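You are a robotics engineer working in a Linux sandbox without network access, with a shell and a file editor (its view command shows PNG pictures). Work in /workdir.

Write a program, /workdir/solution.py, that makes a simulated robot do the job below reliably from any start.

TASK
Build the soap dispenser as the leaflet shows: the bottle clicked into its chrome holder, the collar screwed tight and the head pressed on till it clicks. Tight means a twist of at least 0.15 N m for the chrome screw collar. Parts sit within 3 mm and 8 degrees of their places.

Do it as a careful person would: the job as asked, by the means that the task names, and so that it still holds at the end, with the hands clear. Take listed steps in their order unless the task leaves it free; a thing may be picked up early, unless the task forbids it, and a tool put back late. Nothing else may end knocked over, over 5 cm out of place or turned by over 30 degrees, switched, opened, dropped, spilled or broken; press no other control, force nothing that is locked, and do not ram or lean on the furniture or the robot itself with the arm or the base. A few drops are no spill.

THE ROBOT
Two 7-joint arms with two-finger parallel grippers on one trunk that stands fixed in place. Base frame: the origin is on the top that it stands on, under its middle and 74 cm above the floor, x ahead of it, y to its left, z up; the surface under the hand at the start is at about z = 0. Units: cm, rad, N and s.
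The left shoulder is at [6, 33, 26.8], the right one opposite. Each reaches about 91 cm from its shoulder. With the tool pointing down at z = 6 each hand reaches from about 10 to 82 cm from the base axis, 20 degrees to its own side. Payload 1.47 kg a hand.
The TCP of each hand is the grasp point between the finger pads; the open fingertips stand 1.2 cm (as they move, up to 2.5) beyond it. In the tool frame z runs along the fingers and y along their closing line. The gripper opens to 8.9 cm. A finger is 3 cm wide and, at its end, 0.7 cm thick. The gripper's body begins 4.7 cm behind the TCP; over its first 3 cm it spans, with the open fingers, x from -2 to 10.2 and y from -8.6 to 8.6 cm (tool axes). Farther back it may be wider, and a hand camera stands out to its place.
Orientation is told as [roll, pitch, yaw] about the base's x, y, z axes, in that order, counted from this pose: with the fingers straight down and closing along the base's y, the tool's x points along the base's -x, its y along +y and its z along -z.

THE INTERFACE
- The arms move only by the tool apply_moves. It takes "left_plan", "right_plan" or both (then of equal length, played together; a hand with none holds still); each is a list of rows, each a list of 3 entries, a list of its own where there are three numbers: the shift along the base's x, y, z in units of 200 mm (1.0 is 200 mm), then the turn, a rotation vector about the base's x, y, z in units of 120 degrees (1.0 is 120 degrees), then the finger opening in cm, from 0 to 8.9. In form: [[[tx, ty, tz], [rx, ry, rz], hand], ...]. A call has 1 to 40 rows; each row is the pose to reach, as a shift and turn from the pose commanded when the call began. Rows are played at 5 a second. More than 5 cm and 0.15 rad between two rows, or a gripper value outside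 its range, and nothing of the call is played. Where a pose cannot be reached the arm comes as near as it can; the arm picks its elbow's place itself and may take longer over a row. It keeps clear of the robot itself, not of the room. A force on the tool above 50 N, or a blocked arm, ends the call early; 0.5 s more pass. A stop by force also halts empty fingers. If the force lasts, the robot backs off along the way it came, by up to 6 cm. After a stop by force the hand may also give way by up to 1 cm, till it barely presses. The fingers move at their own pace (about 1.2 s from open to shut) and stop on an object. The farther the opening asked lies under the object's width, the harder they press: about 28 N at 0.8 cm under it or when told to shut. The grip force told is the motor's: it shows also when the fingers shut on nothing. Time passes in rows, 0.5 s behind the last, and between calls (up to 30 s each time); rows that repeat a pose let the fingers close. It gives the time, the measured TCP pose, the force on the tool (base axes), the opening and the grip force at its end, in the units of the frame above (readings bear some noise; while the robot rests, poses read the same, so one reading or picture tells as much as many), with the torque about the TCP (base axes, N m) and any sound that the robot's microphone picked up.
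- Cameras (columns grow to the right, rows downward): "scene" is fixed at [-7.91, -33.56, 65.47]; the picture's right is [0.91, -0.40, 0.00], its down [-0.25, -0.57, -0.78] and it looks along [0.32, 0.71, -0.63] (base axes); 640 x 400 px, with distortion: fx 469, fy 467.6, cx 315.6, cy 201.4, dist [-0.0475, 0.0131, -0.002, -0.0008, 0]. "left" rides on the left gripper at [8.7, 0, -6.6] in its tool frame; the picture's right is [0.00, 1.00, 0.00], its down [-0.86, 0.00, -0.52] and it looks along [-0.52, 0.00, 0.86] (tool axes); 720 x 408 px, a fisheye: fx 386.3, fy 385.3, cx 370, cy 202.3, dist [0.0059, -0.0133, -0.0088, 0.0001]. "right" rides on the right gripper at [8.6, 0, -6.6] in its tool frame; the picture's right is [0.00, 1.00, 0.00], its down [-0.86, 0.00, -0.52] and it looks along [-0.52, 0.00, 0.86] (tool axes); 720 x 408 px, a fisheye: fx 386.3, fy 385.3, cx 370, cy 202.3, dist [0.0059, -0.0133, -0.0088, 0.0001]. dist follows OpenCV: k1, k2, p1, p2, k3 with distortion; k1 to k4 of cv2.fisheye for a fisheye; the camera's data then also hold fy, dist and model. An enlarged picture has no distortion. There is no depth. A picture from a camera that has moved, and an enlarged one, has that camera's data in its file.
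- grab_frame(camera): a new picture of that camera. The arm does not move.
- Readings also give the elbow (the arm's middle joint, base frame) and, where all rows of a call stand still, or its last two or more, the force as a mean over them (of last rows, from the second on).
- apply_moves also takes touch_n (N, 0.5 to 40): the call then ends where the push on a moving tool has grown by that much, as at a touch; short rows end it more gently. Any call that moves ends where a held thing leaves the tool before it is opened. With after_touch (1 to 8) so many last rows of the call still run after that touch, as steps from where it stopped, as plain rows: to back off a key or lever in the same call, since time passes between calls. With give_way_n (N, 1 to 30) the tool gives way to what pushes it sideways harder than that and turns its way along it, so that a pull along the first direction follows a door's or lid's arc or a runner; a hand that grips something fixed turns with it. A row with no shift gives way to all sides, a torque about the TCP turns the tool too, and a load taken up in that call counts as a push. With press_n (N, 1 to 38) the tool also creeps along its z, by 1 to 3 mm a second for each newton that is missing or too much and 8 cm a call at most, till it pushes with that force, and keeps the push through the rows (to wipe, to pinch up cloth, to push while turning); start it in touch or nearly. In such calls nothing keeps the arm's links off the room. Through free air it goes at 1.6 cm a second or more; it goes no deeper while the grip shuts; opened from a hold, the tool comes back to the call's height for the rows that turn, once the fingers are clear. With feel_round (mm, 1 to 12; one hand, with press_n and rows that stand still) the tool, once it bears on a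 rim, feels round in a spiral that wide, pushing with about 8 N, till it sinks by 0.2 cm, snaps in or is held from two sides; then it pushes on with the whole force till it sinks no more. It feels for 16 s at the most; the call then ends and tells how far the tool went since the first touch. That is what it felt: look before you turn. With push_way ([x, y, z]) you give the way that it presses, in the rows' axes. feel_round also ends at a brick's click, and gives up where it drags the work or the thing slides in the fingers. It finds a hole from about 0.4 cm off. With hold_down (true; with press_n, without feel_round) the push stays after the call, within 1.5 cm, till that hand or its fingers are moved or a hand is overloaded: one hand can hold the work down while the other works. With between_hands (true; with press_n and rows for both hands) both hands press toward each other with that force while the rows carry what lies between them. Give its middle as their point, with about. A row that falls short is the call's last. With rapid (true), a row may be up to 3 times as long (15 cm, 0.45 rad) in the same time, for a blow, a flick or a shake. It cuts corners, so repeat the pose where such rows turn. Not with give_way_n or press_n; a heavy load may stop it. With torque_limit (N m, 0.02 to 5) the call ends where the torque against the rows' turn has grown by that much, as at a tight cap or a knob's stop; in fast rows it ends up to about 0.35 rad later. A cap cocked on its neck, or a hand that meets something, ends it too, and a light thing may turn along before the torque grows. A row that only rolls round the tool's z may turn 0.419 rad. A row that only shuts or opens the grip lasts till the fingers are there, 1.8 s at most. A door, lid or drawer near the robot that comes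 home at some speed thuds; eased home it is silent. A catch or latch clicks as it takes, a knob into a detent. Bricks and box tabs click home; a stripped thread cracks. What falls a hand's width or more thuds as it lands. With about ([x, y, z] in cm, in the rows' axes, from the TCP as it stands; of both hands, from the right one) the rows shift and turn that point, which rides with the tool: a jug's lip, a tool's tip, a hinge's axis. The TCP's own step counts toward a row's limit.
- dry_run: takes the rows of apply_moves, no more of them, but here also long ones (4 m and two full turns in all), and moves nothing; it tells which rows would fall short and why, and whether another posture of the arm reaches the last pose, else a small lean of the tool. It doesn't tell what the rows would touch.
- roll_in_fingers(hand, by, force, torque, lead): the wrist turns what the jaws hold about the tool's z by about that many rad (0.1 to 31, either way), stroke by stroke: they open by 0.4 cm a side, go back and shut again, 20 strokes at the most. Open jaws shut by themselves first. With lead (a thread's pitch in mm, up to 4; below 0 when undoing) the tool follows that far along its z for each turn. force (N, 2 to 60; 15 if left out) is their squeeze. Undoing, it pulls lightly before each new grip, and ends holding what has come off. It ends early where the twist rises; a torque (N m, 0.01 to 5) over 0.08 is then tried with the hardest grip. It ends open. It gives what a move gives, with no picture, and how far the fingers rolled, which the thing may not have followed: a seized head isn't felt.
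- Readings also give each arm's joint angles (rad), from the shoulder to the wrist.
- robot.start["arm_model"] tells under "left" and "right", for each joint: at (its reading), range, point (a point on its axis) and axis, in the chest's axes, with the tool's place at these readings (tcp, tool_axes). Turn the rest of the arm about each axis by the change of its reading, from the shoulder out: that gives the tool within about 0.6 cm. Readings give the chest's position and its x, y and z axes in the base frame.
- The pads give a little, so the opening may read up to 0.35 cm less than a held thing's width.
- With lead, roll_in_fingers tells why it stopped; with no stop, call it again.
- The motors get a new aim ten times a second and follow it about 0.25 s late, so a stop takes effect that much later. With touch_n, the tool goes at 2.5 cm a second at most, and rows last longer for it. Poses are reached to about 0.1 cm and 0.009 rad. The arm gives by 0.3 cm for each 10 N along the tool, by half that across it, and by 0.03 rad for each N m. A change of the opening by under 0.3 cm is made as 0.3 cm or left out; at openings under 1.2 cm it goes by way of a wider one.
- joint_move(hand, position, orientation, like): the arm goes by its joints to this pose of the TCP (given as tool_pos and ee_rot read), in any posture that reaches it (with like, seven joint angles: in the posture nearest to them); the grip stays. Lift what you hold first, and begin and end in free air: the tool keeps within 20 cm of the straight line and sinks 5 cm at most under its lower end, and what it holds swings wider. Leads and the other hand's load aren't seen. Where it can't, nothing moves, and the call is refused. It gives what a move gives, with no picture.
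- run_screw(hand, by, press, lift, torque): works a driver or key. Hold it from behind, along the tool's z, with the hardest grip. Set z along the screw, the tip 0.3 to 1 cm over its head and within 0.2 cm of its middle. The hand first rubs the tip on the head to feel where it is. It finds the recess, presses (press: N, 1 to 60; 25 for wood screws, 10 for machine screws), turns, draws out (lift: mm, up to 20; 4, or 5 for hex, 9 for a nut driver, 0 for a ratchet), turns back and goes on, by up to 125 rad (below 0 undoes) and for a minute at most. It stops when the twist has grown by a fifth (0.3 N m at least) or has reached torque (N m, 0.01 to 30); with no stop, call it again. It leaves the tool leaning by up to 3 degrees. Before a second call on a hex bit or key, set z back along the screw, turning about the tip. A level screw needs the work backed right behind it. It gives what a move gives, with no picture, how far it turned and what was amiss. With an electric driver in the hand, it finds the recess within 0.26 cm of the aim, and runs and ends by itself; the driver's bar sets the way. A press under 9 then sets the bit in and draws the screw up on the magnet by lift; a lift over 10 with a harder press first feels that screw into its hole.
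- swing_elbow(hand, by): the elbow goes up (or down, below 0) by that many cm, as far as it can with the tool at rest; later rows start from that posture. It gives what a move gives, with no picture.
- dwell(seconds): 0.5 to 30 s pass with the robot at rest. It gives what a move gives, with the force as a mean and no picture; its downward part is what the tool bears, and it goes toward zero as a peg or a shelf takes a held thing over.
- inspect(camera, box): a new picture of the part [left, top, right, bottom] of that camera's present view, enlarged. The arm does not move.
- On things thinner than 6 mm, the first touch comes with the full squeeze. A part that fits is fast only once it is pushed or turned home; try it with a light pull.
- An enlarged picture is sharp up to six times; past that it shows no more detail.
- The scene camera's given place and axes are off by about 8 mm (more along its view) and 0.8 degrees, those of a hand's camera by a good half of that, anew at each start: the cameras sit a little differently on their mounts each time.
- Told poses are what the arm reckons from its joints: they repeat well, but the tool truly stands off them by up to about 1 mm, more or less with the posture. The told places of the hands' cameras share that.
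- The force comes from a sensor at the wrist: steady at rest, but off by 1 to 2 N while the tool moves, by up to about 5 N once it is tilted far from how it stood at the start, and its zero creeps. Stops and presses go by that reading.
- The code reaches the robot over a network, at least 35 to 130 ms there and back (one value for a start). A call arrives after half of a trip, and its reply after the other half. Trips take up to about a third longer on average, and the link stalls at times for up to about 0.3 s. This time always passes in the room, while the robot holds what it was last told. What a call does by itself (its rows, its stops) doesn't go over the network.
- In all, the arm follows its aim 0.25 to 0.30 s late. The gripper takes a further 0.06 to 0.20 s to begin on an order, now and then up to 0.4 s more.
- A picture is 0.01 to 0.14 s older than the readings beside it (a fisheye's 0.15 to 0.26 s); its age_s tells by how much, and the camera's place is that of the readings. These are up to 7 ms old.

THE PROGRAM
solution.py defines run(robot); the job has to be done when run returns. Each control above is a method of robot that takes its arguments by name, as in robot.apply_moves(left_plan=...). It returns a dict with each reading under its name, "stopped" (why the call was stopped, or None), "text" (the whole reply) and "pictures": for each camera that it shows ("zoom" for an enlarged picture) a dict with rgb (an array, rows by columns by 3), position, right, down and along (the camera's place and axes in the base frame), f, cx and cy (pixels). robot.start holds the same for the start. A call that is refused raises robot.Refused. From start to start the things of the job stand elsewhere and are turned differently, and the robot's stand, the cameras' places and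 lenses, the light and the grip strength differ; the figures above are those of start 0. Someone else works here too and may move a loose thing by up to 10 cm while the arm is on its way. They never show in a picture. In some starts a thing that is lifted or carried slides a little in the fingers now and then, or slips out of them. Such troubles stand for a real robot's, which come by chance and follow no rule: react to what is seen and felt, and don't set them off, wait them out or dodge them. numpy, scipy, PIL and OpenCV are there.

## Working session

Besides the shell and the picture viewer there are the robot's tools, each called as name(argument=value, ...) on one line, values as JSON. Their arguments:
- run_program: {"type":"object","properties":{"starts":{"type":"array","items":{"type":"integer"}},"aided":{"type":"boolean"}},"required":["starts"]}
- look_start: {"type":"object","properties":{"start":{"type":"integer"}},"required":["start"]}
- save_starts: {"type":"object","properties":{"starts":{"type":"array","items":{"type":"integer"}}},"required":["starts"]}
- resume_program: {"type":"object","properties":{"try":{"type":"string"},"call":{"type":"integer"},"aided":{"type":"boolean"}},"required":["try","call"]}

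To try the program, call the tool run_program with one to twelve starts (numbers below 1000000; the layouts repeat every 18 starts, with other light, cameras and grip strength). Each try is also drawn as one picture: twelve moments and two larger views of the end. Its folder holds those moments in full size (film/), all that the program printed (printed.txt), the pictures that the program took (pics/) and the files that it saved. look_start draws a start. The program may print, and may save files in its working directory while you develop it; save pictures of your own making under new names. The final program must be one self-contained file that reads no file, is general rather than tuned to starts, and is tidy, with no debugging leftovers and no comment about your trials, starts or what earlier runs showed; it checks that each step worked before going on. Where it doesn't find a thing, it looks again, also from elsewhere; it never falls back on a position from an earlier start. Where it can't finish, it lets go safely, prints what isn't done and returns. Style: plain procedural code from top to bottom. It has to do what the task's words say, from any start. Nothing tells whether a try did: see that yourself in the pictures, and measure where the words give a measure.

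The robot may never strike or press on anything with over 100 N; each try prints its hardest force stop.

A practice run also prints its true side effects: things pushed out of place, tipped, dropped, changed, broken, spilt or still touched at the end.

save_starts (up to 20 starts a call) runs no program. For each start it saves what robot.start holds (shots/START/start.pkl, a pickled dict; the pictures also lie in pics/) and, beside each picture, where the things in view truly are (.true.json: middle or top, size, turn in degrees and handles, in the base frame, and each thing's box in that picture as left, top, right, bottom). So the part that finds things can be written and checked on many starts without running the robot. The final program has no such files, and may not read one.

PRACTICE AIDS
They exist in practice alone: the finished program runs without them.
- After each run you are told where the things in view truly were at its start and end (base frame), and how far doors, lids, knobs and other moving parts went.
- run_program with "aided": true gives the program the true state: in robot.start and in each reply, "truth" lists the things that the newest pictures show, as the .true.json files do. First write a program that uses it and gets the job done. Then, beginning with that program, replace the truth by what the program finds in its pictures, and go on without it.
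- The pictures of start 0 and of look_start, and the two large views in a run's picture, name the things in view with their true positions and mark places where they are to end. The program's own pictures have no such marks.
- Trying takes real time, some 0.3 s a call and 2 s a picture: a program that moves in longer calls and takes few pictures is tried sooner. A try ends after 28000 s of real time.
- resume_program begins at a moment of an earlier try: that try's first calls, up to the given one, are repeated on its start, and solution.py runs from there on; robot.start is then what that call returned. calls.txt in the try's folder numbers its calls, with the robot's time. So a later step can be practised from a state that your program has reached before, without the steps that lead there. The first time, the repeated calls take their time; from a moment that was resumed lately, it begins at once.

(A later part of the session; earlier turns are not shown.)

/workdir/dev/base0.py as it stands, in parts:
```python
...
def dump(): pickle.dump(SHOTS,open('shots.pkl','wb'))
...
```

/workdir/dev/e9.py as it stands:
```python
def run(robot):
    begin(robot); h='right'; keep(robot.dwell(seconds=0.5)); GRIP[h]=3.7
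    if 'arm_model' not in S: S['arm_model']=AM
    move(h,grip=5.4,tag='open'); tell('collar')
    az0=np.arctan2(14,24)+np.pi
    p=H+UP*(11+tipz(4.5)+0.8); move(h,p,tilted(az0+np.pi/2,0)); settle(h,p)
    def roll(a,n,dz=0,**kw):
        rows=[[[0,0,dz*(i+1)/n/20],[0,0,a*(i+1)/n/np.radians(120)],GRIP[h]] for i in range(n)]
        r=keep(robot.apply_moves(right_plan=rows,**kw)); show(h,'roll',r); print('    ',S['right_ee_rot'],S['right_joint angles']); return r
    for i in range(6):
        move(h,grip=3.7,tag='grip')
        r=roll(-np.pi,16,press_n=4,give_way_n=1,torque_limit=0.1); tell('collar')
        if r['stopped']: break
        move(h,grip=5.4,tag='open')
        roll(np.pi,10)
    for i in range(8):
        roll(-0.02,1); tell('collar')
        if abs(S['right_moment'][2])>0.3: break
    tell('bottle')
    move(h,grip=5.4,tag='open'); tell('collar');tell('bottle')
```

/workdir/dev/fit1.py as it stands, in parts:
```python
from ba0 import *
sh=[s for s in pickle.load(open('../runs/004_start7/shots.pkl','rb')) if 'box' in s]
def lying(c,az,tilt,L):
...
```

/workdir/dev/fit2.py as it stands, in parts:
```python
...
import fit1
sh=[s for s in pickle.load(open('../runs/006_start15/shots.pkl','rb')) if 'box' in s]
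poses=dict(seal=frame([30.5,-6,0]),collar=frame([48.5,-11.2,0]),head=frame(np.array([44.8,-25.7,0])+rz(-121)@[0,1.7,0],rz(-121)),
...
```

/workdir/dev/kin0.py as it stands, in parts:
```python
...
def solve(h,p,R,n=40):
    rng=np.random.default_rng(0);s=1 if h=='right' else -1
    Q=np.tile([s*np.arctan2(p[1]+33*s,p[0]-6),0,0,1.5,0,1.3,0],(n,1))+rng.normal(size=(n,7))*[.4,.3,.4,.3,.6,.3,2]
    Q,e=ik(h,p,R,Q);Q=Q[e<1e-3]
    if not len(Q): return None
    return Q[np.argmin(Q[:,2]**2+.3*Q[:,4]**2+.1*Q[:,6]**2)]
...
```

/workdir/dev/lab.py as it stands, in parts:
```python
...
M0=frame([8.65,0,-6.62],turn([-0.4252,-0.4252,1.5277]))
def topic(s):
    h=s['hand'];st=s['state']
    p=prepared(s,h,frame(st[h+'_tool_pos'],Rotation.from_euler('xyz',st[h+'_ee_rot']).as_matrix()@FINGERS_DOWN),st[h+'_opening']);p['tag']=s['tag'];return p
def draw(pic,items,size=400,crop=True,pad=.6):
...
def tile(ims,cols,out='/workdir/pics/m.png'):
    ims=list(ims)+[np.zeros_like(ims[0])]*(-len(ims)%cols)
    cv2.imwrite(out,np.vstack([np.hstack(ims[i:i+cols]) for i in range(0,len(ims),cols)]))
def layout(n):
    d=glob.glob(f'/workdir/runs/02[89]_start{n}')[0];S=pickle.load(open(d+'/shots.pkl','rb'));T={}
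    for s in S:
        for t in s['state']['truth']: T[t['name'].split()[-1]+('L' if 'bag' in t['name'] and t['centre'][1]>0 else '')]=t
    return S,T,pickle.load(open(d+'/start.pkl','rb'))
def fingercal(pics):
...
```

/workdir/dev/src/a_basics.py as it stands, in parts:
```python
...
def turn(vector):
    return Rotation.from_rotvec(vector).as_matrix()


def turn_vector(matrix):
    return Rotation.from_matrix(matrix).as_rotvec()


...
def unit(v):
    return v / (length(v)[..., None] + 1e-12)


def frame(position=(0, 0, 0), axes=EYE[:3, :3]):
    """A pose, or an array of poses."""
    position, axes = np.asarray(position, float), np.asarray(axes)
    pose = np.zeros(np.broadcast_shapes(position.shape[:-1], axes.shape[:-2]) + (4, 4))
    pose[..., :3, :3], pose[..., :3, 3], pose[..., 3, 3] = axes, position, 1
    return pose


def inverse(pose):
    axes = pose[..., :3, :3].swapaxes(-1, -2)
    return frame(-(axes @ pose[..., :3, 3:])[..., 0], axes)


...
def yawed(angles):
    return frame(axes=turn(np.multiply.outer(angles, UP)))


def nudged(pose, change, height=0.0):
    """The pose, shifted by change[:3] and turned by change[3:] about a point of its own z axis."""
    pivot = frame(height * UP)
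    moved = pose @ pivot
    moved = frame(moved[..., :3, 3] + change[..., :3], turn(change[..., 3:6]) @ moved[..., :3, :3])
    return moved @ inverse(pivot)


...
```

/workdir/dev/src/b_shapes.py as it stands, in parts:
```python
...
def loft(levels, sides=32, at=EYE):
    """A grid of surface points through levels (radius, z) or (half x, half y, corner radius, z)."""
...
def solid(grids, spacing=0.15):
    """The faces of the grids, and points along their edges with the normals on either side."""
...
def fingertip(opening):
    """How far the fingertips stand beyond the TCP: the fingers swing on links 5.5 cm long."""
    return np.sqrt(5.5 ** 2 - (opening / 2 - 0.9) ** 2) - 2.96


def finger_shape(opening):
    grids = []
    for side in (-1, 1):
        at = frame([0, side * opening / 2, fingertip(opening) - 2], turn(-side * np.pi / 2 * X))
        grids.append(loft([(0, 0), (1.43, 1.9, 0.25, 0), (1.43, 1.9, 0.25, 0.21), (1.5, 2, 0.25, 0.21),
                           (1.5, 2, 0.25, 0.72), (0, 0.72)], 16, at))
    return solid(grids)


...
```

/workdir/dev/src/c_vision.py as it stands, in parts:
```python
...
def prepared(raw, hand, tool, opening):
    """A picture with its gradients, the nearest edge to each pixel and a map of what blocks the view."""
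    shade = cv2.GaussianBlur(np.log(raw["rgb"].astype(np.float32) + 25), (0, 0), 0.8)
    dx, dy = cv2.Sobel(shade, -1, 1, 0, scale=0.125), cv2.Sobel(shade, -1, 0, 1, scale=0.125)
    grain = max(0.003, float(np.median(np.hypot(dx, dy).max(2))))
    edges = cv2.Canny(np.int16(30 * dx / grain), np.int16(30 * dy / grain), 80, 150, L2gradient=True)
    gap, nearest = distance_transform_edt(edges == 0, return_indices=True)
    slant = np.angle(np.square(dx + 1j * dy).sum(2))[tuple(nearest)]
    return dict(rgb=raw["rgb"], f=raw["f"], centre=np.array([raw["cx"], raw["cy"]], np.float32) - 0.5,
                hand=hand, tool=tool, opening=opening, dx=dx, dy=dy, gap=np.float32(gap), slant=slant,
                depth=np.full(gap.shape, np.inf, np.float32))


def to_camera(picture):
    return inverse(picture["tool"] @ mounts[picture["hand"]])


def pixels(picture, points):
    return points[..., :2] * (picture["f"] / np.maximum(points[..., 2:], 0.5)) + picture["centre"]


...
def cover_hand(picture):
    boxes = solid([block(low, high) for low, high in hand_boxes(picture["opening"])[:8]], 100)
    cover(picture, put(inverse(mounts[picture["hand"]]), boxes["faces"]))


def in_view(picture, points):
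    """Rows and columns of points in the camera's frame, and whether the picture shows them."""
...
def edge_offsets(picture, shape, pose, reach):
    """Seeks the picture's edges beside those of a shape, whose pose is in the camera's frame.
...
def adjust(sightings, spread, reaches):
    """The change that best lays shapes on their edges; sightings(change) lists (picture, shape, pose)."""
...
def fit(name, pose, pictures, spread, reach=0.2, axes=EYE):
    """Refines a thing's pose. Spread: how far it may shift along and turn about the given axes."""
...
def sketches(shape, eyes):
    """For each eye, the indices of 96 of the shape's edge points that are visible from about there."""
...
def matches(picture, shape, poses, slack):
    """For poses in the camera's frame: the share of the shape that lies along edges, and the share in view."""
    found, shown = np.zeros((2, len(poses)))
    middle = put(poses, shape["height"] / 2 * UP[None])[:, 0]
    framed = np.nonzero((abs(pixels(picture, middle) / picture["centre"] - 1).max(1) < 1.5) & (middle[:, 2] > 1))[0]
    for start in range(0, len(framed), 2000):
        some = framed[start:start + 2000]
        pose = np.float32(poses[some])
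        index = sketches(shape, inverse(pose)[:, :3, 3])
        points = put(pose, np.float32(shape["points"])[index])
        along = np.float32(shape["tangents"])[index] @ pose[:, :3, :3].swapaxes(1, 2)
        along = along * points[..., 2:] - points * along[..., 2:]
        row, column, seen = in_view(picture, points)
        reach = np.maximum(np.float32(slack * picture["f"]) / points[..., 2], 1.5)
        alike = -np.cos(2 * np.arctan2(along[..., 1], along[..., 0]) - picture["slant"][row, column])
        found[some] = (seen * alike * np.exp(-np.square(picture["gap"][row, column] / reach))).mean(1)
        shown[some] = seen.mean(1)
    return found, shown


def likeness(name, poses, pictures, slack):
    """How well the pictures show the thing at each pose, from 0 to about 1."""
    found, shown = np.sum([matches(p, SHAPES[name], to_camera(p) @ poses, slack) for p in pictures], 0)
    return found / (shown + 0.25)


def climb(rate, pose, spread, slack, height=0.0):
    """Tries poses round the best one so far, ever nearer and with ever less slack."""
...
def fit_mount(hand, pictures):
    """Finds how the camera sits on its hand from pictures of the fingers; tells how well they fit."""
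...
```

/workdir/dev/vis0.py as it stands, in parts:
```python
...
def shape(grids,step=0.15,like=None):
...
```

View /workdir/pics/m.png

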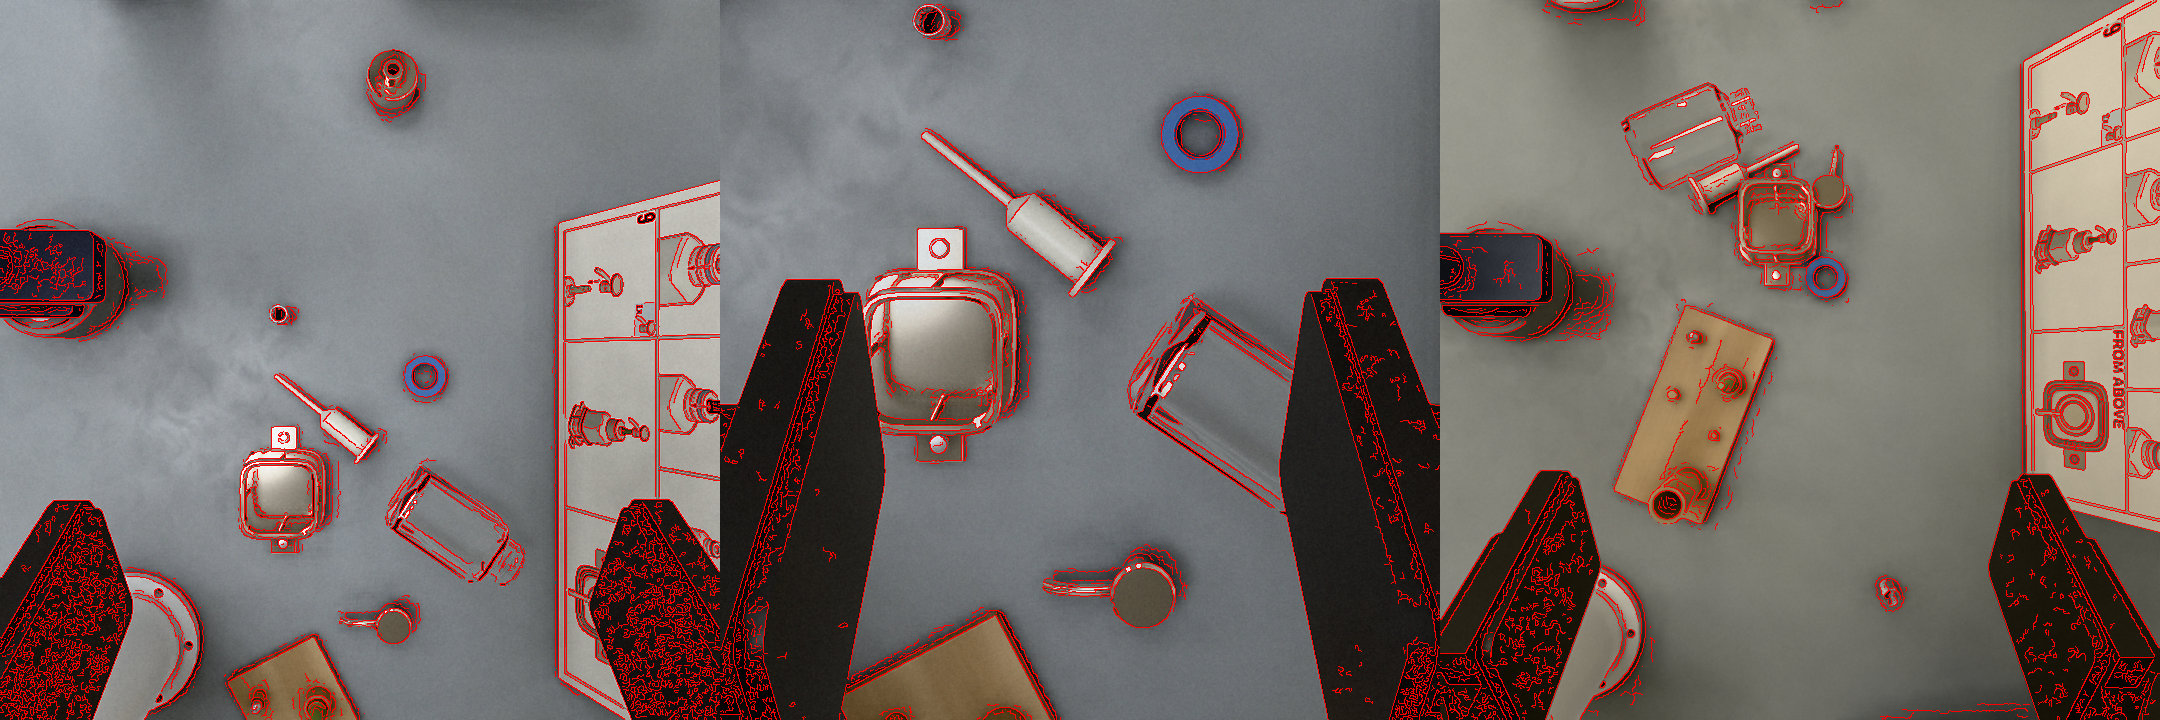

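```bash
cd /workdir; cat > /tmp/v.py <<'E'
exec(open('/workdir/dev/lab.py').read())
S,T,st=layout(3)
h='left'
P=[topic(s) for s in S if s['hand']==h and s['tag']!='wide']
pics=[P[0]]+P[-2:]
print(fingercal(pics))
for p in pics:
    sh=finger_shape(p['opening'])
    print(matches(p,sh,inverse(mounts[h])[None],.05))
p=pics[1];sh=finger_shape(p['opening']);pose=inverse(mounts[h])[None]
index = sketches(sh, inverse(pose)[:, :3, 3]);points=put(pose,sh['points'][index])
row,column,seen=in_view(p,points)
print(p['gap'][row,column]);print(p['slant'][row,column])
E
python /tmp/v.py
```

```text
(array([-0.023, -0.285,  0.097, -0.003,  0.012,  0.001]), array([0.697, 0.897, 0.908]))
(array([0.316]), array([0.531]))
(array([0.]), array([0.]))
(array([0.]), array([0.]))
[[0.    3.162 1.    1.    0.    1.    0.    1.414 1.    1.    2.236 1.    1.    0.    2.236 0.    1.    2.    0.    1.    2.    0.    0.    0.    1.    0.    0.    2.828 4.    2.828 0.    0.
  0.    1.414 0.    3.606 0.    0.    2.    0.    0.    1.    1.    3.    1.414 0.    1.    0.    1.    1.    0.    0.    1.    0.    1.    1.    1.    1.    1.414 1.    0.    1.    4.123 0.
  1.    0.    2.236 0.    2.    6.    0.    0.    2.    1.    0.    1.    1.    2.    1.    0.    0.    2.    0.    0.    1.    0.    1.    0.    1.    3.    2.    2.    0.    1.414 1.    0.   ]]
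[[ 0.465 -0.324 -0.583  1.637  0.503 -0.335 -0.235 -0.117 -0.205 -0.385  2.319  0.308 -0.237 -0.439  0.247 -0.96   0.292 -0.485  0.86  -0.499  3.102 -0.294  0.381  0.512  0.847 -0.311 -0.609  0.461
   3.12   1.431  0.366 -0.493  0.268 -0.294  0.657 -2.052  0.391 -2.354  0.344  0.988  1.124 -0.694 -3.052 -0.118 -0.517  0.592 -0.231  0.842 -0.546  1.711 -2.106 -0.174 -0.759 -0.849  0.431 -1.451
  -0.771 -0.221  0.72   0.252  1.808  0.58  -2.052 -1.719 -0.31   0.654 -1.319  1.058  2.454  0.197  0.701 -0.235 -0.315 -0.312 -0.227 -0.484  0.157  0.197 -0.5   -1.12  -0.024  0.442 -0.53   0.552
  -0.874  0.336 -1.52  -0.411  0.148  3.134  0.321 -0.334 -0.441  0.333  0.352 -0.438]]
```

```bash
cd /workdir; python - <<'E'
s=open('dev/src/c_vision.py').read()
s=s.replace('''    framed = np.nonzero((abs(pixels(picture, middle) / picture["centre"] - 1).max(1) < 1.5) & (middle[:, 2] > 1))[0]
''','''    framed = np.nonzero(abs(pixels(picture, middle) / picture["gap"].shape[::-1] - 0.5).max(1) < 0.75)[0]
''')
old=s[s.index('    shade = '):s.index('    gap, nearest')]
s=s.replace(old,'''    shade = np.log(raw["rgb"].astype(np.float32) + 60)
    shade = cv2.GaussianBlur(shade, (0, 0), 0.9)
    dx, dy = cv2.Sobel(shade, -1, 1, 0, scale=0.125), cv2.Sobel(shade, -1, 0, 1, scale=0.125)
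    grain = max(0.004, float(np.median(np.hypot(dx, dy).max(2))))
    edges = cv2.Canny(np.int16(30 * dx / grain), np.int16(30 * dy / grain), 100, 160, L2gradient=True)
''')
open('dev/src/c_vision.py','w').write(s)
E
cat > /tmp/cal.py <<'E'
exec(open('/workdir/dev/lab.py').read())
out={}
for n in range(18):
    S,T,st=layout(n)
    for h in SIDE:
        P=[topic(s) for s in S if s['hand']==h and s['tag']!='wide']
        q=fit_mount(h,[P[1]]+P[-2:]);m=mounts[h]
        items=[]
        for nm in ('seal','collar'):
            T0=frame([*T[nm]['centre'][:2],0])
            for p in P[:3]:
                p=dict(p,depth=p['depth'].copy());cover_hand(p)
                if matches(p,SHAPES[nm],to_camera(p)@T0[None],.2)[1][0]>.95:
                    T1=climb(lambda a,b:likeness(nm,a,[p],b),T0,[.3,.3,0,0,0,0],.5)
                    T1=fit(nm,T1,[p],[1,1,0,0,0,0]);c=to_camera(p);a,b=(c@T1)[:3,3],(c@T0)[:3,3];items.append(a[:2]/a[2]-b[:2]/b[2])
        print(n,h,round(q,2),(m-M0)[:3,3],turn_vector(m[:3,:3]@M0[:3,:3].T),np.mean(items,0) if items else '')
    out[n]=dict(mounts)
pickle.dump(out,open('/workdir/dev/mounts.pkl','wb'))
E
python /tmp/cal.py
```

```text
0 left 0.5 [-1.306 -0.011  0.976] [ 0.002  0.01  -0.003] [-0.    -0.002]
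0 right 0.39 [-0.529 -0.06   1.347] [-0.007 -0.001 -0.002] 
1 left 0.62 [ 0.342 -0.193 -0.548] [-0.009  0.006 -0.001] [-0.    -0.003]
1 right 0.45 [-0.47  -0.345  0.709] [-0.001  0.015  0.   ] [ 0.003 -0.006]
2 left 0.48 [ 0.171 -0.521  0.124] [0.005 0.012 0.007] [ 0.002 -0.012]
2 right 0.49 [ 0.001 -0.046  0.5  ] [ 0.003  0.008 -0.   ] [ 0.001 -0.003]
3 left 0.54 [-0.046 -0.29   0.061] [-0.003  0.017  0.   ] [ 0.001 -0.011]
3 right 0.44 [-0.419 -0.066  1.091] [-0.004  0.006 -0.   ] [0.005 0.001]
4 left 0.47 [-0.125 -1.004  0.017] [0.016 0.008 0.013] [-0.001 -0.004]
4 right 0.63 [ 0.421 -0.039 -0.777] [-0.014  0.004 -0.012] [-0.    -0.006]
5 left 0.53 [ 0.404 -0.158  0.366] [-0.001  0.002  0.002] [-0.001 -0.007]
5 right 0.57 [ 0.512  0.034 -0.941] [ 0.003  0.005 -0.01 ] [ 0.004 -0.002]
6 left 0.53 [ 0.013 -0.013  0.359] [-0.005  0.011  0.001] [ 0.002 -0.011]
6 right 0.46 [-0.034  0.267  0.072] [-0.006  0.012  0.008] [ 0.    -0.011]
7 left 0.64 [-0.018  0.011 -0.315] [0.003 0.006 0.001] [-0.001 -0.007]
7 right 0.55 [ 0.193  0.642 -0.511] [-0.005  0.004  0.011] [-0.001 -0.007]
8 left 0.46 [-0.648  0.168  0.611] [0.001 0.011 0.003] [ 0.001 -0.008]
8 right 0.54 [-0.451 -0.501  0.781] [ 0.004  0.003 -0.006] 
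9 left 0.49 [-0.627  0.218  0.204] [-0.     0.002  0.007] [-0.    -0.003]
9 right 0.59 [ 0.426 -0.285 -0.423] [0.003 0.013 0.006] 
10 left 0.58 [ 0.598 -0.077 -0.32 ] [ 0.003  0.016 -0.006] [ 0.   -0.01]
10 right 0.57 [ 0.518  0.394 -0.451] [-0.007  0.017  0.002] [ 0.002 -0.011]
11 left 0.56 [-0.001  0.083 -0.07 ] [-0.003  0.011  0.002] [ 0.001 -0.011]
11 right 0.42 [0.012 0.77  0.075] [-0.001  0.014 -0.002] [ 0.003 -0.011]
12 left 0.46 [-0.281 -0.737  0.163] [ 0.006  0.012 -0.011] [-0.    -0.012]
12 right 0.53 [ 0.281  0.024 -0.502] [-0.002  0.016 -0.002] [-0.   -0.01]
13 left 0.48 [-0.395  0.522  0.465] [ 0.003  0.011 -0.002] [ 0.002 -0.004]
13 right 0.46 [-0.424 -0.03   0.566] [-0.008  0.005  0.   ] [-0.001 -0.004]
14 left 0.59 [-0.249  0.142 -0.1  ] [0.002 0.012 0.002] [ 0.    -0.008]
14 right 0.49 [ 0.536  0.226 -0.409] [-0.003  0.013 -0.004] [ 0.001 -0.013]
15 left 0.57 [-0.278 -0.085 -0.355] [-0.001  0.003  0.001] [-0.005 -0.01 ]
15 right 0.56 [ 0.2   -0.135  0.035] [ 0.006  0.011 -0.005] [-0.003 -0.015]
16 left 0.53 [ 0.276  0.272 -0.496] [ 0.004  0.016 -0.003] [ 0.001 -0.005]
16 right 0.58 [ 0.461  0.016 -0.646] [ 0.     0.01  -0.009] [-0.001 -0.003]
17 left 0.59 [ 0.874  0.348 -0.662] [-0.003  0.002  0.003] [ 0.001 -0.008]
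17 right 0.54 [-0.024 -0.05   0.54 ] [-0.007  0.011 -0.   ] [ 0.003 -0.005]
```

```bash
cd /workdir; cat >> dev/lab.py <<'E'
def truecal(P,T):
    h=P[0]['hand'];F=[P[1]]+P[-2:];fit_mount(h,F);m=mounts[h];items=[]
    for nm in ('seal','collar'):
        T0=frame([*T[nm]['centre'][:2],0])
        for p in P[:3]:
            p=dict(p,depth=p['depth'].copy());cover_hand(p)
            if matches(p,SHAPES[nm],to_camera(p)@T0[None],.2)[1][0]>.95:
                T1=climb(lambda a,b:likeness(nm,a,[p],b),T0,[.3,.3,0,0,0,0],.5)
                T1=fit(nm,T1,[p],[1,1,0,0,0,0]);c=to_camera(p);a,b=(c@T1)[:3,3],(c@T0)[:3,3];items.append(np.cross(unit(a),unit(b)))
    if not items: return 0
    w=m[:3,:3]@(np.mean(items,0)*[1,1,0])*1.25
    piv=frame([1,0,1.5]);m=piv@frame(axes=turn(w))@inverse(piv)@m
    mounts[h]=m
    return len(items)
E
cat > /tmp/v.py <<'E'
exec(open('/workdir/dev/lab.py').read())
S,T,st=layout(14)
h='left'
P=[topic(s) for s in S if s['hand']==h and s['tag']!='wide']
print(truecal(P,T))
ims=[]
for p in P[-2:]:
    p['rgb']=np.uint8(255*(p['rgb']/255)**.45)
    ims.append(draw(p,[(finger_shape(p['opening']),p['tool'])],1000,crop=False)[280:])
tile(ims,2)
E
python /tmp/v.py
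```

```text
6
```

View /workdir/pics/m.png

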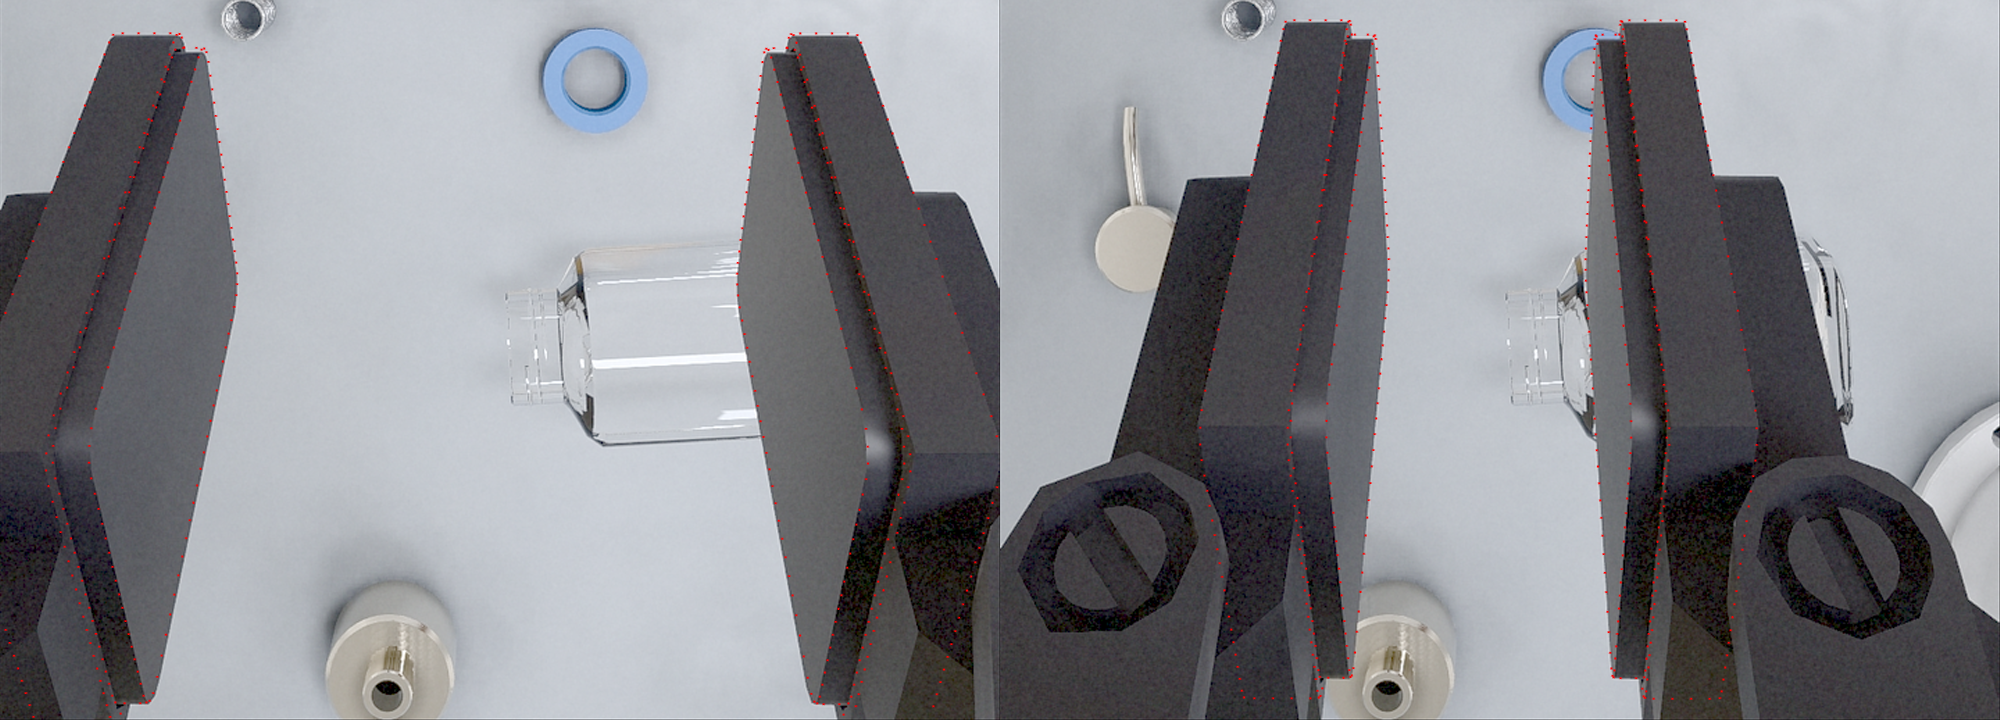

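```bash
cd /workdir; python - <<'E'
s=open('dev/src/c_vision.py').read()
old=s[s.index('    shade = '):s.index('    grain = ')]
s=s.replace(old,'''    smooth = cv2.GaussianBlur(np.float32(raw["rgb"]), (0, 0), 0.9)
    light = 8 * (cv2.GaussianBlur(smooth, (0, 0), 8) + 60)
    dx, dy = cv2.Sobel(smooth, -1, 1, 0) / light, cv2.Sobel(smooth, -1, 0, 1) / light
''')
open('dev/src/c_vision.py','w').write(s)
E
cat > /tmp/cal2.py <<'E'
exec(open('/workdir/dev/lab.py').read())
D=[]
for n in range(1,18):
    S,T,st=layout(n)
    for h in SIDE:
        P=[topic(s) for s in S if s['hand']==h and s['tag']!='wide']
        k=truecal(P,T)
        if k>=2:
            F=[P[1]]+P[-2:]
            for p in F: del p['gap'],p['slant'],p['rgb']
            D.append((F,mounts[h]))
print(len(D))
def fshape(o,v):
    grids=[]
    for side in (-1,1):
        at=frame([0,side*(o/2+v[6]),fingertip(o)-2],turn(-side*np.pi/2*X))
        grids.append(loft([(0,0),(v[0],v[1],v[2],0),(v[0],v[1],v[2],v[3]),(1.5,2,v[4],v[3]),(1.5,2,v[4],v[5]),(0,v[5])],16,at))
    return solid(grids)
def ev(v,free=False,sub=1):
    sc=[];ro=[]
    for F,m in D[::sub]:
        sh=[fshape(p['opening'],v) for p in F]
        f=lambda x:[(p,s,inverse(nudged(m,x))) for p,s in zip(F,sh)]
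        x=adjust(f,[.5]*3+[.02,.02 if free else 0,.02],[.06,.04,.02,.02]+[.02]*4*free)
        for p,s,Tm in f(x):
            o,w=edge_offsets(p,s,Tm,.02)[2:];sc.append(np.mean(w*np.exp(-(o/.35)**2)))
        ro.append(x)
    return np.mean(sc),np.mean(ro,0),np.std(ro,0)
v=np.array([1.43,1.9,.25,.21,.25,.72,0])
np.set_printoptions(precision=4)
print(ev(v,True))
best=ev(v,sub=3)[0]
for st in (.04,.02,.01):
    for i in range(7):
        for sg in (1,-1):
            while 1:
                u=v.copy();u[i]+=sg*st*(2 if i in(2,4) else .5 if i in (3,5,6) else 1)
                if min(u[:6])<0: break
                s=ev(u,sub=3)[0]
                if s>best: best,v=s,u
                else: break
    print(st,best,v)
print(ev(v,True))
E
time python /tmp/cal2.py
```

```text
27
(np.float64(0.3112018142201219), array([-0.0581, -0.003 , -0.0566, -0.0001,  0.007 , -0.0003]), array([0.0347, 0.0169, 0.042 , 0.0013, 0.0049, 0.001 ]))
0.04 0.39569994072517567 [1.47 1.86 0.33 0.21 0.25 0.74 0.  ]
0.02 0.40914083499733855 [1.47 1.86 0.29 0.21 0.25 0.73 0.  ]
0.01 0.41234333939904844 [1.47  1.86  0.29  0.205 0.25  0.73  0.   ]
(np.float64(0.4265234192394126), array([ 0.0248, -0.0034,  0.0425, -0.0002, -0.0024, -0.0003]), array([0.0301, 0.0182, 0.0311, 0.0013, 0.004 , 0.0012]))
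real	0m41.569s
user	0m40.852s
sys	0m1.408s
```

```bash
cd /workdir; python - <<'E'
s=open('dev/src/b_shapes.py').read()
old=s[s.index('        grids.append(loft([(0, 0), (1.43'):s.index('    return solid(grids)\n')]
s=s.replace(old,'''        grids.append(loft([(0, 0), (1.46, 1.87, 0.29, 0), (1.46, 1.87, 0.29, 0.205), (1.5, 2, 0.25, 0.205),
                           (1.5, 2, 0.25, 0.73), (0, 0.73)], 16, at))
''')
open('dev/src/b_shapes.py','w').write(s)
E
cat > /tmp/v.py <<'E'
exec(open('/workdir/dev/lab.py').read())
out={}
for n in range(18):
    S,T,st=layout(n)
    for h in SIDE:
        truecal([topic(s) for s in S if s['hand']==h and s['tag']!='wide'],T)
    out[n]=dict(mounts)
    L=[t for t in st['truth'] if 'leaflet' in t['name']] or [T.get('leaflet')]
    B=frame([*T['board']['centre'][:2],0])@yawed(T['board']['yaw']*DEGREE)
    print(n,L[0] and (L[0]['centre'],L[0]['yaw'],L[0]['size']),put(inverse(B),np.array([T['ball']['centre'],T['piston']['centre']])).round(2).tolist())
pickle.dump(out,open('/workdir/dev/mounts.pkl','wb'))
for r in ('004_start7','006_start15'):
    S=pickle.load(open(f'/workdir/runs/{r}/shots.pkl','rb'));print([(i,s['hand'][0],s['tag']) for i,s in enumerate(S)])
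print(st['arm_model'])
E
python /tmp/v.py
```

```text
0 ([48.9, 21.9, 13.3], -96.0, [42.0, 19.3, 26.5]) [[-6.94, -2.5, 2.5], [-4.14, 2.08, 4.2]]
1 ([60.2, 15.4, 13.3], -95.0, [42.0, 19.3, 26.5]) [[-7.01, -2.45, 2.5], [-4.23, 2.21, 4.2]]
2 ([50.6, 27.2, 13.3], -91.0, [42.0, 19.3, 26.5]) [[-7.02, -2.34, 2.5], [-4.11, 2.23, 4.2]]
3 ([55.0, -15.1, 13.3], -90.0, [42.0, 19.3, 26.5]) [[-7.04, -2.37, 2.5], [-4.24, 2.25, 4.2]]
4 ([55.3, -13.9, 13.3], -84.0, [42.0, 19.3, 26.5]) [[-7.0, -2.35, 2.5], [-4.15, 2.21, 4.2]]
5 ([53.3, 13.8, 13.3], -85.0, [42.0, 19.3, 26.5]) [[-6.95, -2.39, 2.5], [-4.16, 2.21, 4.2]]
6 ([50.5, -1.6, 13.3], -90.0, [42.0, 19.3, 26.5]) [[-6.94, -2.37, 2.5], [-4.16, 2.22, 4.2]]
7 ([54.6, 10.8, 13.3], -93.0, [42.0, 19.3, 26.5]) [[-7.04, -2.32, 2.5], [-4.18, 2.33, 4.2]]
8 ([63.6, 22.7, 13.3], -96.0, [42.0, 19.3, 26.5]) [[-6.92, -2.41, 2.5], [-4.2, 2.14, 4.2]]
9 ([54.1, 15.4, 13.3], -86.0, [42.0, 19.3, 26.5]) [[-7.02, -2.41, 2.5], [-4.16, 2.19, 4.2]]
10 ([62.4, -32.0, 13.3], -99.0, [42.0, 19.3, 26.5]) [[-7.02, -2.32, 2.5], [-4.21, 2.24, 4.2]]
11 ([53.4, -3.3, 13.3], -93.0, [42.0, 19.3, 26.5]) [[-7.02, -2.45, 2.5], [-4.18, 2.16, 4.2]]
12 ([53.9, -19.0, 13.3], -84.0, [42.0, 19.3, 26.5]) [[-7.02, -2.45, 2.5], [-4.28, 2.25, 4.2]]
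13 ([63.2, -11.5, 13.3], -86.0, [42.0, 19.3, 26.5]) [[-7.0, -2.4, 2.5], [-4.2, 2.2, 4.2]]
14 ([58.0, 5.2, 13.3], -86.0, [42.0, 19.3, 26.5]) [[-7.02, -2.36, 2.5], [-4.16, 2.22, 4.2]]
15 ([64.0, -8.2, 13.3], -86.0, [42.0, 19.3, 26.5]) [[-6.9, -2.49, 2.5], [-4.2, 2.15, 4.2]]
16 ([58.5, 1.0, 13.3], -89.0, [42.0, 19.3, 26.5]) [[-6.98, -2.47, 2.5], [-4.15, 2.16, 4.2]]
17 ([62.1, 13.2, 13.3], -85.0, [42.0, 19.3, 26.5]) [[-7.0, -2.3, 2.5], [-4.2, 2.3, 4.2]]
[(0, 'l', 'holder'), (1, 'l', 'holder'), (2, 'l', 'holder'), (3, 'l', 'holder'), (4, 'l', 'seal'), (5, 'l', 'seal'), (6, 'l', 'seal'), (7, 'l', 'seal'), (8, 'l', 'bottle'), (9, 'l', 'bottle'), (10, 'l', 'bottle'), (11, 'l', 'bottle'), (12, 'l', 'collar'), (13, 'l', 'collar'), (14, 'l', 'collar'), (15, 'l', 'collar'), (16, 'l', 'head'), (17, 'l', 'head'), (18, 'l', 'head'), (19, 'l', 'head'), (20, 'r', 'holder'), (21, 'r', 'holder'), (22, 'r', 'holder'), (23, 'r', 'holder'), (24, 'r', 'chamber'), (25, 'r', 'chamber'), (26, 'r', 'chamber'), (27, 'r', 'chamber'), (28, 'r', 'ball'), (29, 'r', 'ball'), (30, 'r', 'ball'), (31, 'r', 'piston'), (32, 'r', 'piston'), (33, 'r', 'piston'), (34, 'r', 'piston'), (35, 'r', 'spring'), (36, 'r', 'spring'), (37, 'r', 'spring'), (38, 'r', 'spring'), (39, 'r', 'fingers'), (40, 'r', 'fingers'), (41, 'r', 'fingers')]
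[(0, 'l', 'fingers'), (1, 'l', 'fingers'), (2, 'l', 'fingers'), (3, 'l', 'fingers'), (4, 'l', 'fingers'), (5, 'l', 'seal'), (6, 'l', 'seal'), (7, 'l', 'seal'), (8, 'l', 'seal'), (9, 'l', 'seal'), (10, 'l', 'seal'), (11, 'l', 'seal'), (12, 'l', 'holder'), (13, 'l', 'holder'), (14, 'l', 'holder'), (15, 'l', 'bottle'), (16, 'l', 'bottle'), (17, 'l', 'collar'), (18, 'l', 'collar'), (19, 'l', 'collar'), (20, 'r', 'fingers'), (21, 'r', 'fingers'), (22, 'r', 'fingers'), (23, 'r', 'fingers'), (24, 'r', 'fingers'), (25, 'r', 'seal'), (26, 'r', 'seal'), (27, 'r', 'seal'), (28, 'r', 'seal'), (29, 'r', 'seal'), (30, 'r', 'seal'), (31, 'r', 'holder'), (32, 'r', 'holder'), (33, 'r', 'holder'), (34, 'r', 'head'), (35, 'r', 'head'), (36, 'r', 'head'), (37, 'r', 'head'), (38, 'r', 'chamber'), (39, 'r', 'chamber'), (40, 'r', 'chamber'), (41, 'r', 'chamber'), (42, 'r', 'ball'), (43, 'r', 'ball'), (44, 'r', 'ball'), (45, 'r', 'ball'), (46, 'r', 'piston'), (47, 'r', 'piston'), (48, 'r', 'piston'), (49, 'r', 'piston'), (50, 'r', 'board'), (51, 'r', 'board'), (52, 'r', 'board'), (53, 'r', 'board'), (54, 'r', 'spring'), (55, 'r', 'spring'), (56, 'r', 'spring'), (57, 'r', 'small'), (58, 'r', 'small'), (59, 'r', 'small'), (60, 'r', 'small'), (61, 'r', 'small'), (62, 'r', 'small'), (63, 'r', 'small'), (64, 'r', 'small'), (65, 'r', 'small'), (66, 'r', 'small'), (67, 'r', 'top'), (68, 'r', 'top'), (69, 'r', 'top'), (70, 'r', 'top'), (71, 'r', 'stand'), (72, 'r', 'hand'), (73, 'r', 'hand'), (74, 'r', 'hand')]
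{'left': {'at': [-0.67457, -0.17698, 0.40108, 2.08427, 0.07313, 1.22191, 2.83686], 'range': [[-3.05433, 3.05433], [-2.02458, 2.05949], [-3.05433, 3.05433], [-0.05236, 3.15905], [-3.05433, 3.05433], [-1.65806, 3.10669], [-3.05433, 3.05433]], 'point': [[6.0, 33.0, 0.0], [6.0, 33.0, 0.0], [1.97, 29.78, 28.85], [6.97, 31.15, 29.7], [40.37, 41.04, 25.23], [40.37, 41.04, 25.23], [47.61, 43.32, 15.53]], 'axis': [[0.0, 0.0, -1.0], [-0.6246, 0.7809, 0.0], [0.1375, 0.11, -0.9844], [-0.2749, 0.959, 0.0687], [-0.8964, -0.2815, 0.3423], [-0.2995, 0.9541, 0.0001], [0.0004, 0.0, 1.0]], 'slides': [False, False, False, False, False, False, False], 'tcp': [47.61, 43.32, 0.55], 'tool_axes': [[-1.0, 0.0006, 0.0004], [0.0006, 1.0, 0.0], [-0.0004, 0.0, -1.0]]}, 'right': {'at': [0.50911, 0.10908, 0.16249, 1.7483, -0.01763, 1.28352, -2.4658], 'range': [[-3.05433, 3.05433], [-2.02458, 2.05949], [-3.05433, 3.05433], [-0.05236, 3.15905], [-3.05433, 3.05433], [-1.65806, 3.10669], [-3.05433, 3.05433]], 'point': [[6.0, -33.0, 0.0], [6.0, -33.0, 0.0], [8.79, -31.44, 29.13], [12.87, -28.19, 28.56], [40.3, -6.38, 26.37], [40.3, -6.38, 26.37], [46.24, -1.6, 16.68]], 'axis': [[0.0, 0.0, 1.0], [-0.4874, 0.8732, 0.0], [0.0951, 0.0531, 0.9941], [-0.6215, 0.7832, 0.0176], [0.7486, 0.6004, -0.2813], [-0.6255, 0.7803, 0.0008], [0.0011, 0.0019, -1.0]], 'slides': [False, False, False, False, False, False, False], 'tcp': [46.26, -1.58, 1.7], 'tool_axes': [[-1.0, 0.0, -0.0011], [0.0, 1.0, 0.0019], [0.0011, 0.0019, -1.0]]}}
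```

```bash
cd /workdir; cat > /tmp/v.py <<'E'
exec(open('/workdir/dev/lab.py').read())
S=pickle.load(open('/workdir/runs/006_start15/shots.pkl','rb'))
_,T,_=layout(15)
P={i:topic(S[i]) for i in list(range(20,31))+list(range(42,57)) if S[i].get('model') is None}
print([(i,P[i]['opening']) for i in range(20,25) if i in P])
F=[P[i] for i in range(20,25) if i in P]
print(fit_mount('right',F),mounts['right']);m=mounts['right']
sh=[finger_shape(p['opening']) for p in F]
Ts=fit('seal',frame([*T['seal']['centre'][:2],0]),[P[i] for i in range(25,31)],[1,1,0,0,0,0])
def f(x):
    M=nudged(m,x[:6])
    return [(p,s,inverse(M)) for p,s in zip(F,sh)]+[(P[i],SHAPES['seal'],inverse(P[i]['tool']@M)@nudged(Ts,x[6:])) for i in range(25,31)]
x=adjust(f,[.5]*3+[.02]*3+[1,1,.1,0,0,0],np.geomspace(.2,.03,10));print(x);mounts['right']=nudged(m,x[:6])
pickle.dump(mounts,open('dev/m15.pkl','wb'))
B=frame([*T['board']['centre'][:2],0])@yawed(T['board']['yaw']*DEGREE)
B=fit('board',B,[P[i] for i in range(50,54)],[1,1,0,0,0,.1])
it=[(SHAPES['board'],B),(SHAPES['ball'],B@frame([-7,-2.4,1.9])),(SHAPES['piston'],B@frame([-4.2,2.2,.8]))]
sp=frame([*T['spring']['centre'][:2],0])@yawed(T['spring']['yaw']*DEGREE)
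tile([draw(P[i],it,500,crop=False) for i in (43,47,50,51,52)]+[draw(P[i],[(SHAPES['spring'],sp)],500) for i in (54,55,56)],4)
E
python /tmp/v.py
```

```text
[(20, 8.87), (21, 6.0), (22, 3.48), (23, 1.48), (24, 0.0)]
0.4945922136306763 [[ 0.006 -0.856 -0.517  8.923]
 [ 1.     0.008 -0.002 -0.132]
 [ 0.006 -0.517  0.856 -6.457]
 [ 0.     0.     0.     1.   ]]
[ 0.038  0.036  0.047  0.001 -0.006  0.003 -0.018  0.07  -0.003  0.     0.     0.   ]
```

View /workdir/pics/m.png

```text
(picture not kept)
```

```bash
cd /workdir; cat > /tmp/v.py <<'E'
exec(open('/workdir/dev/lab.py').read())
S=pickle.load(open('/workdir/runs/006_start15/shots.pkl','rb'))
_,T,_=layout(15)
mounts.update(pickle.load(open('dev/m15.pkl','rb')))
P={i:topic(S[i]) for i in (50,51,52)}
B=frame([*T['board']['centre'][:2],0])@yawed((T['board']['yaw']+.4)*DEGREE)
def tri(px):
    A=np.zeros((3,3));b=np.zeros(3)
    for i,u in zip((50,51,52),px):
        C=inverse(B)@inverse(to_camera(P[i]));d=unit(C[:3,:3]@np.r_[(np.array(u)*1.44-P[i]['centre'])/P[i]['f'],1]);M=np.eye(3)-np.outer(d,d);A+=M;b+=M@C[:3,3]
    return np.linalg.solve(A,b)
for px in ([(283,210),(299,237),(219,191)],[(228,289),(209,217),(295,238)],[(115,269),(189,181),(258,393)],[(388,230),(315,329),(248,106)]): print(tri(px))
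E
python /tmp/v.py
```

```text
[-1.084 -2.421  1.33 ]
[1.09  2.586 1.214]
[6.287 1.801 8.6  ]
[-6.995 -2.429  2.401]
```

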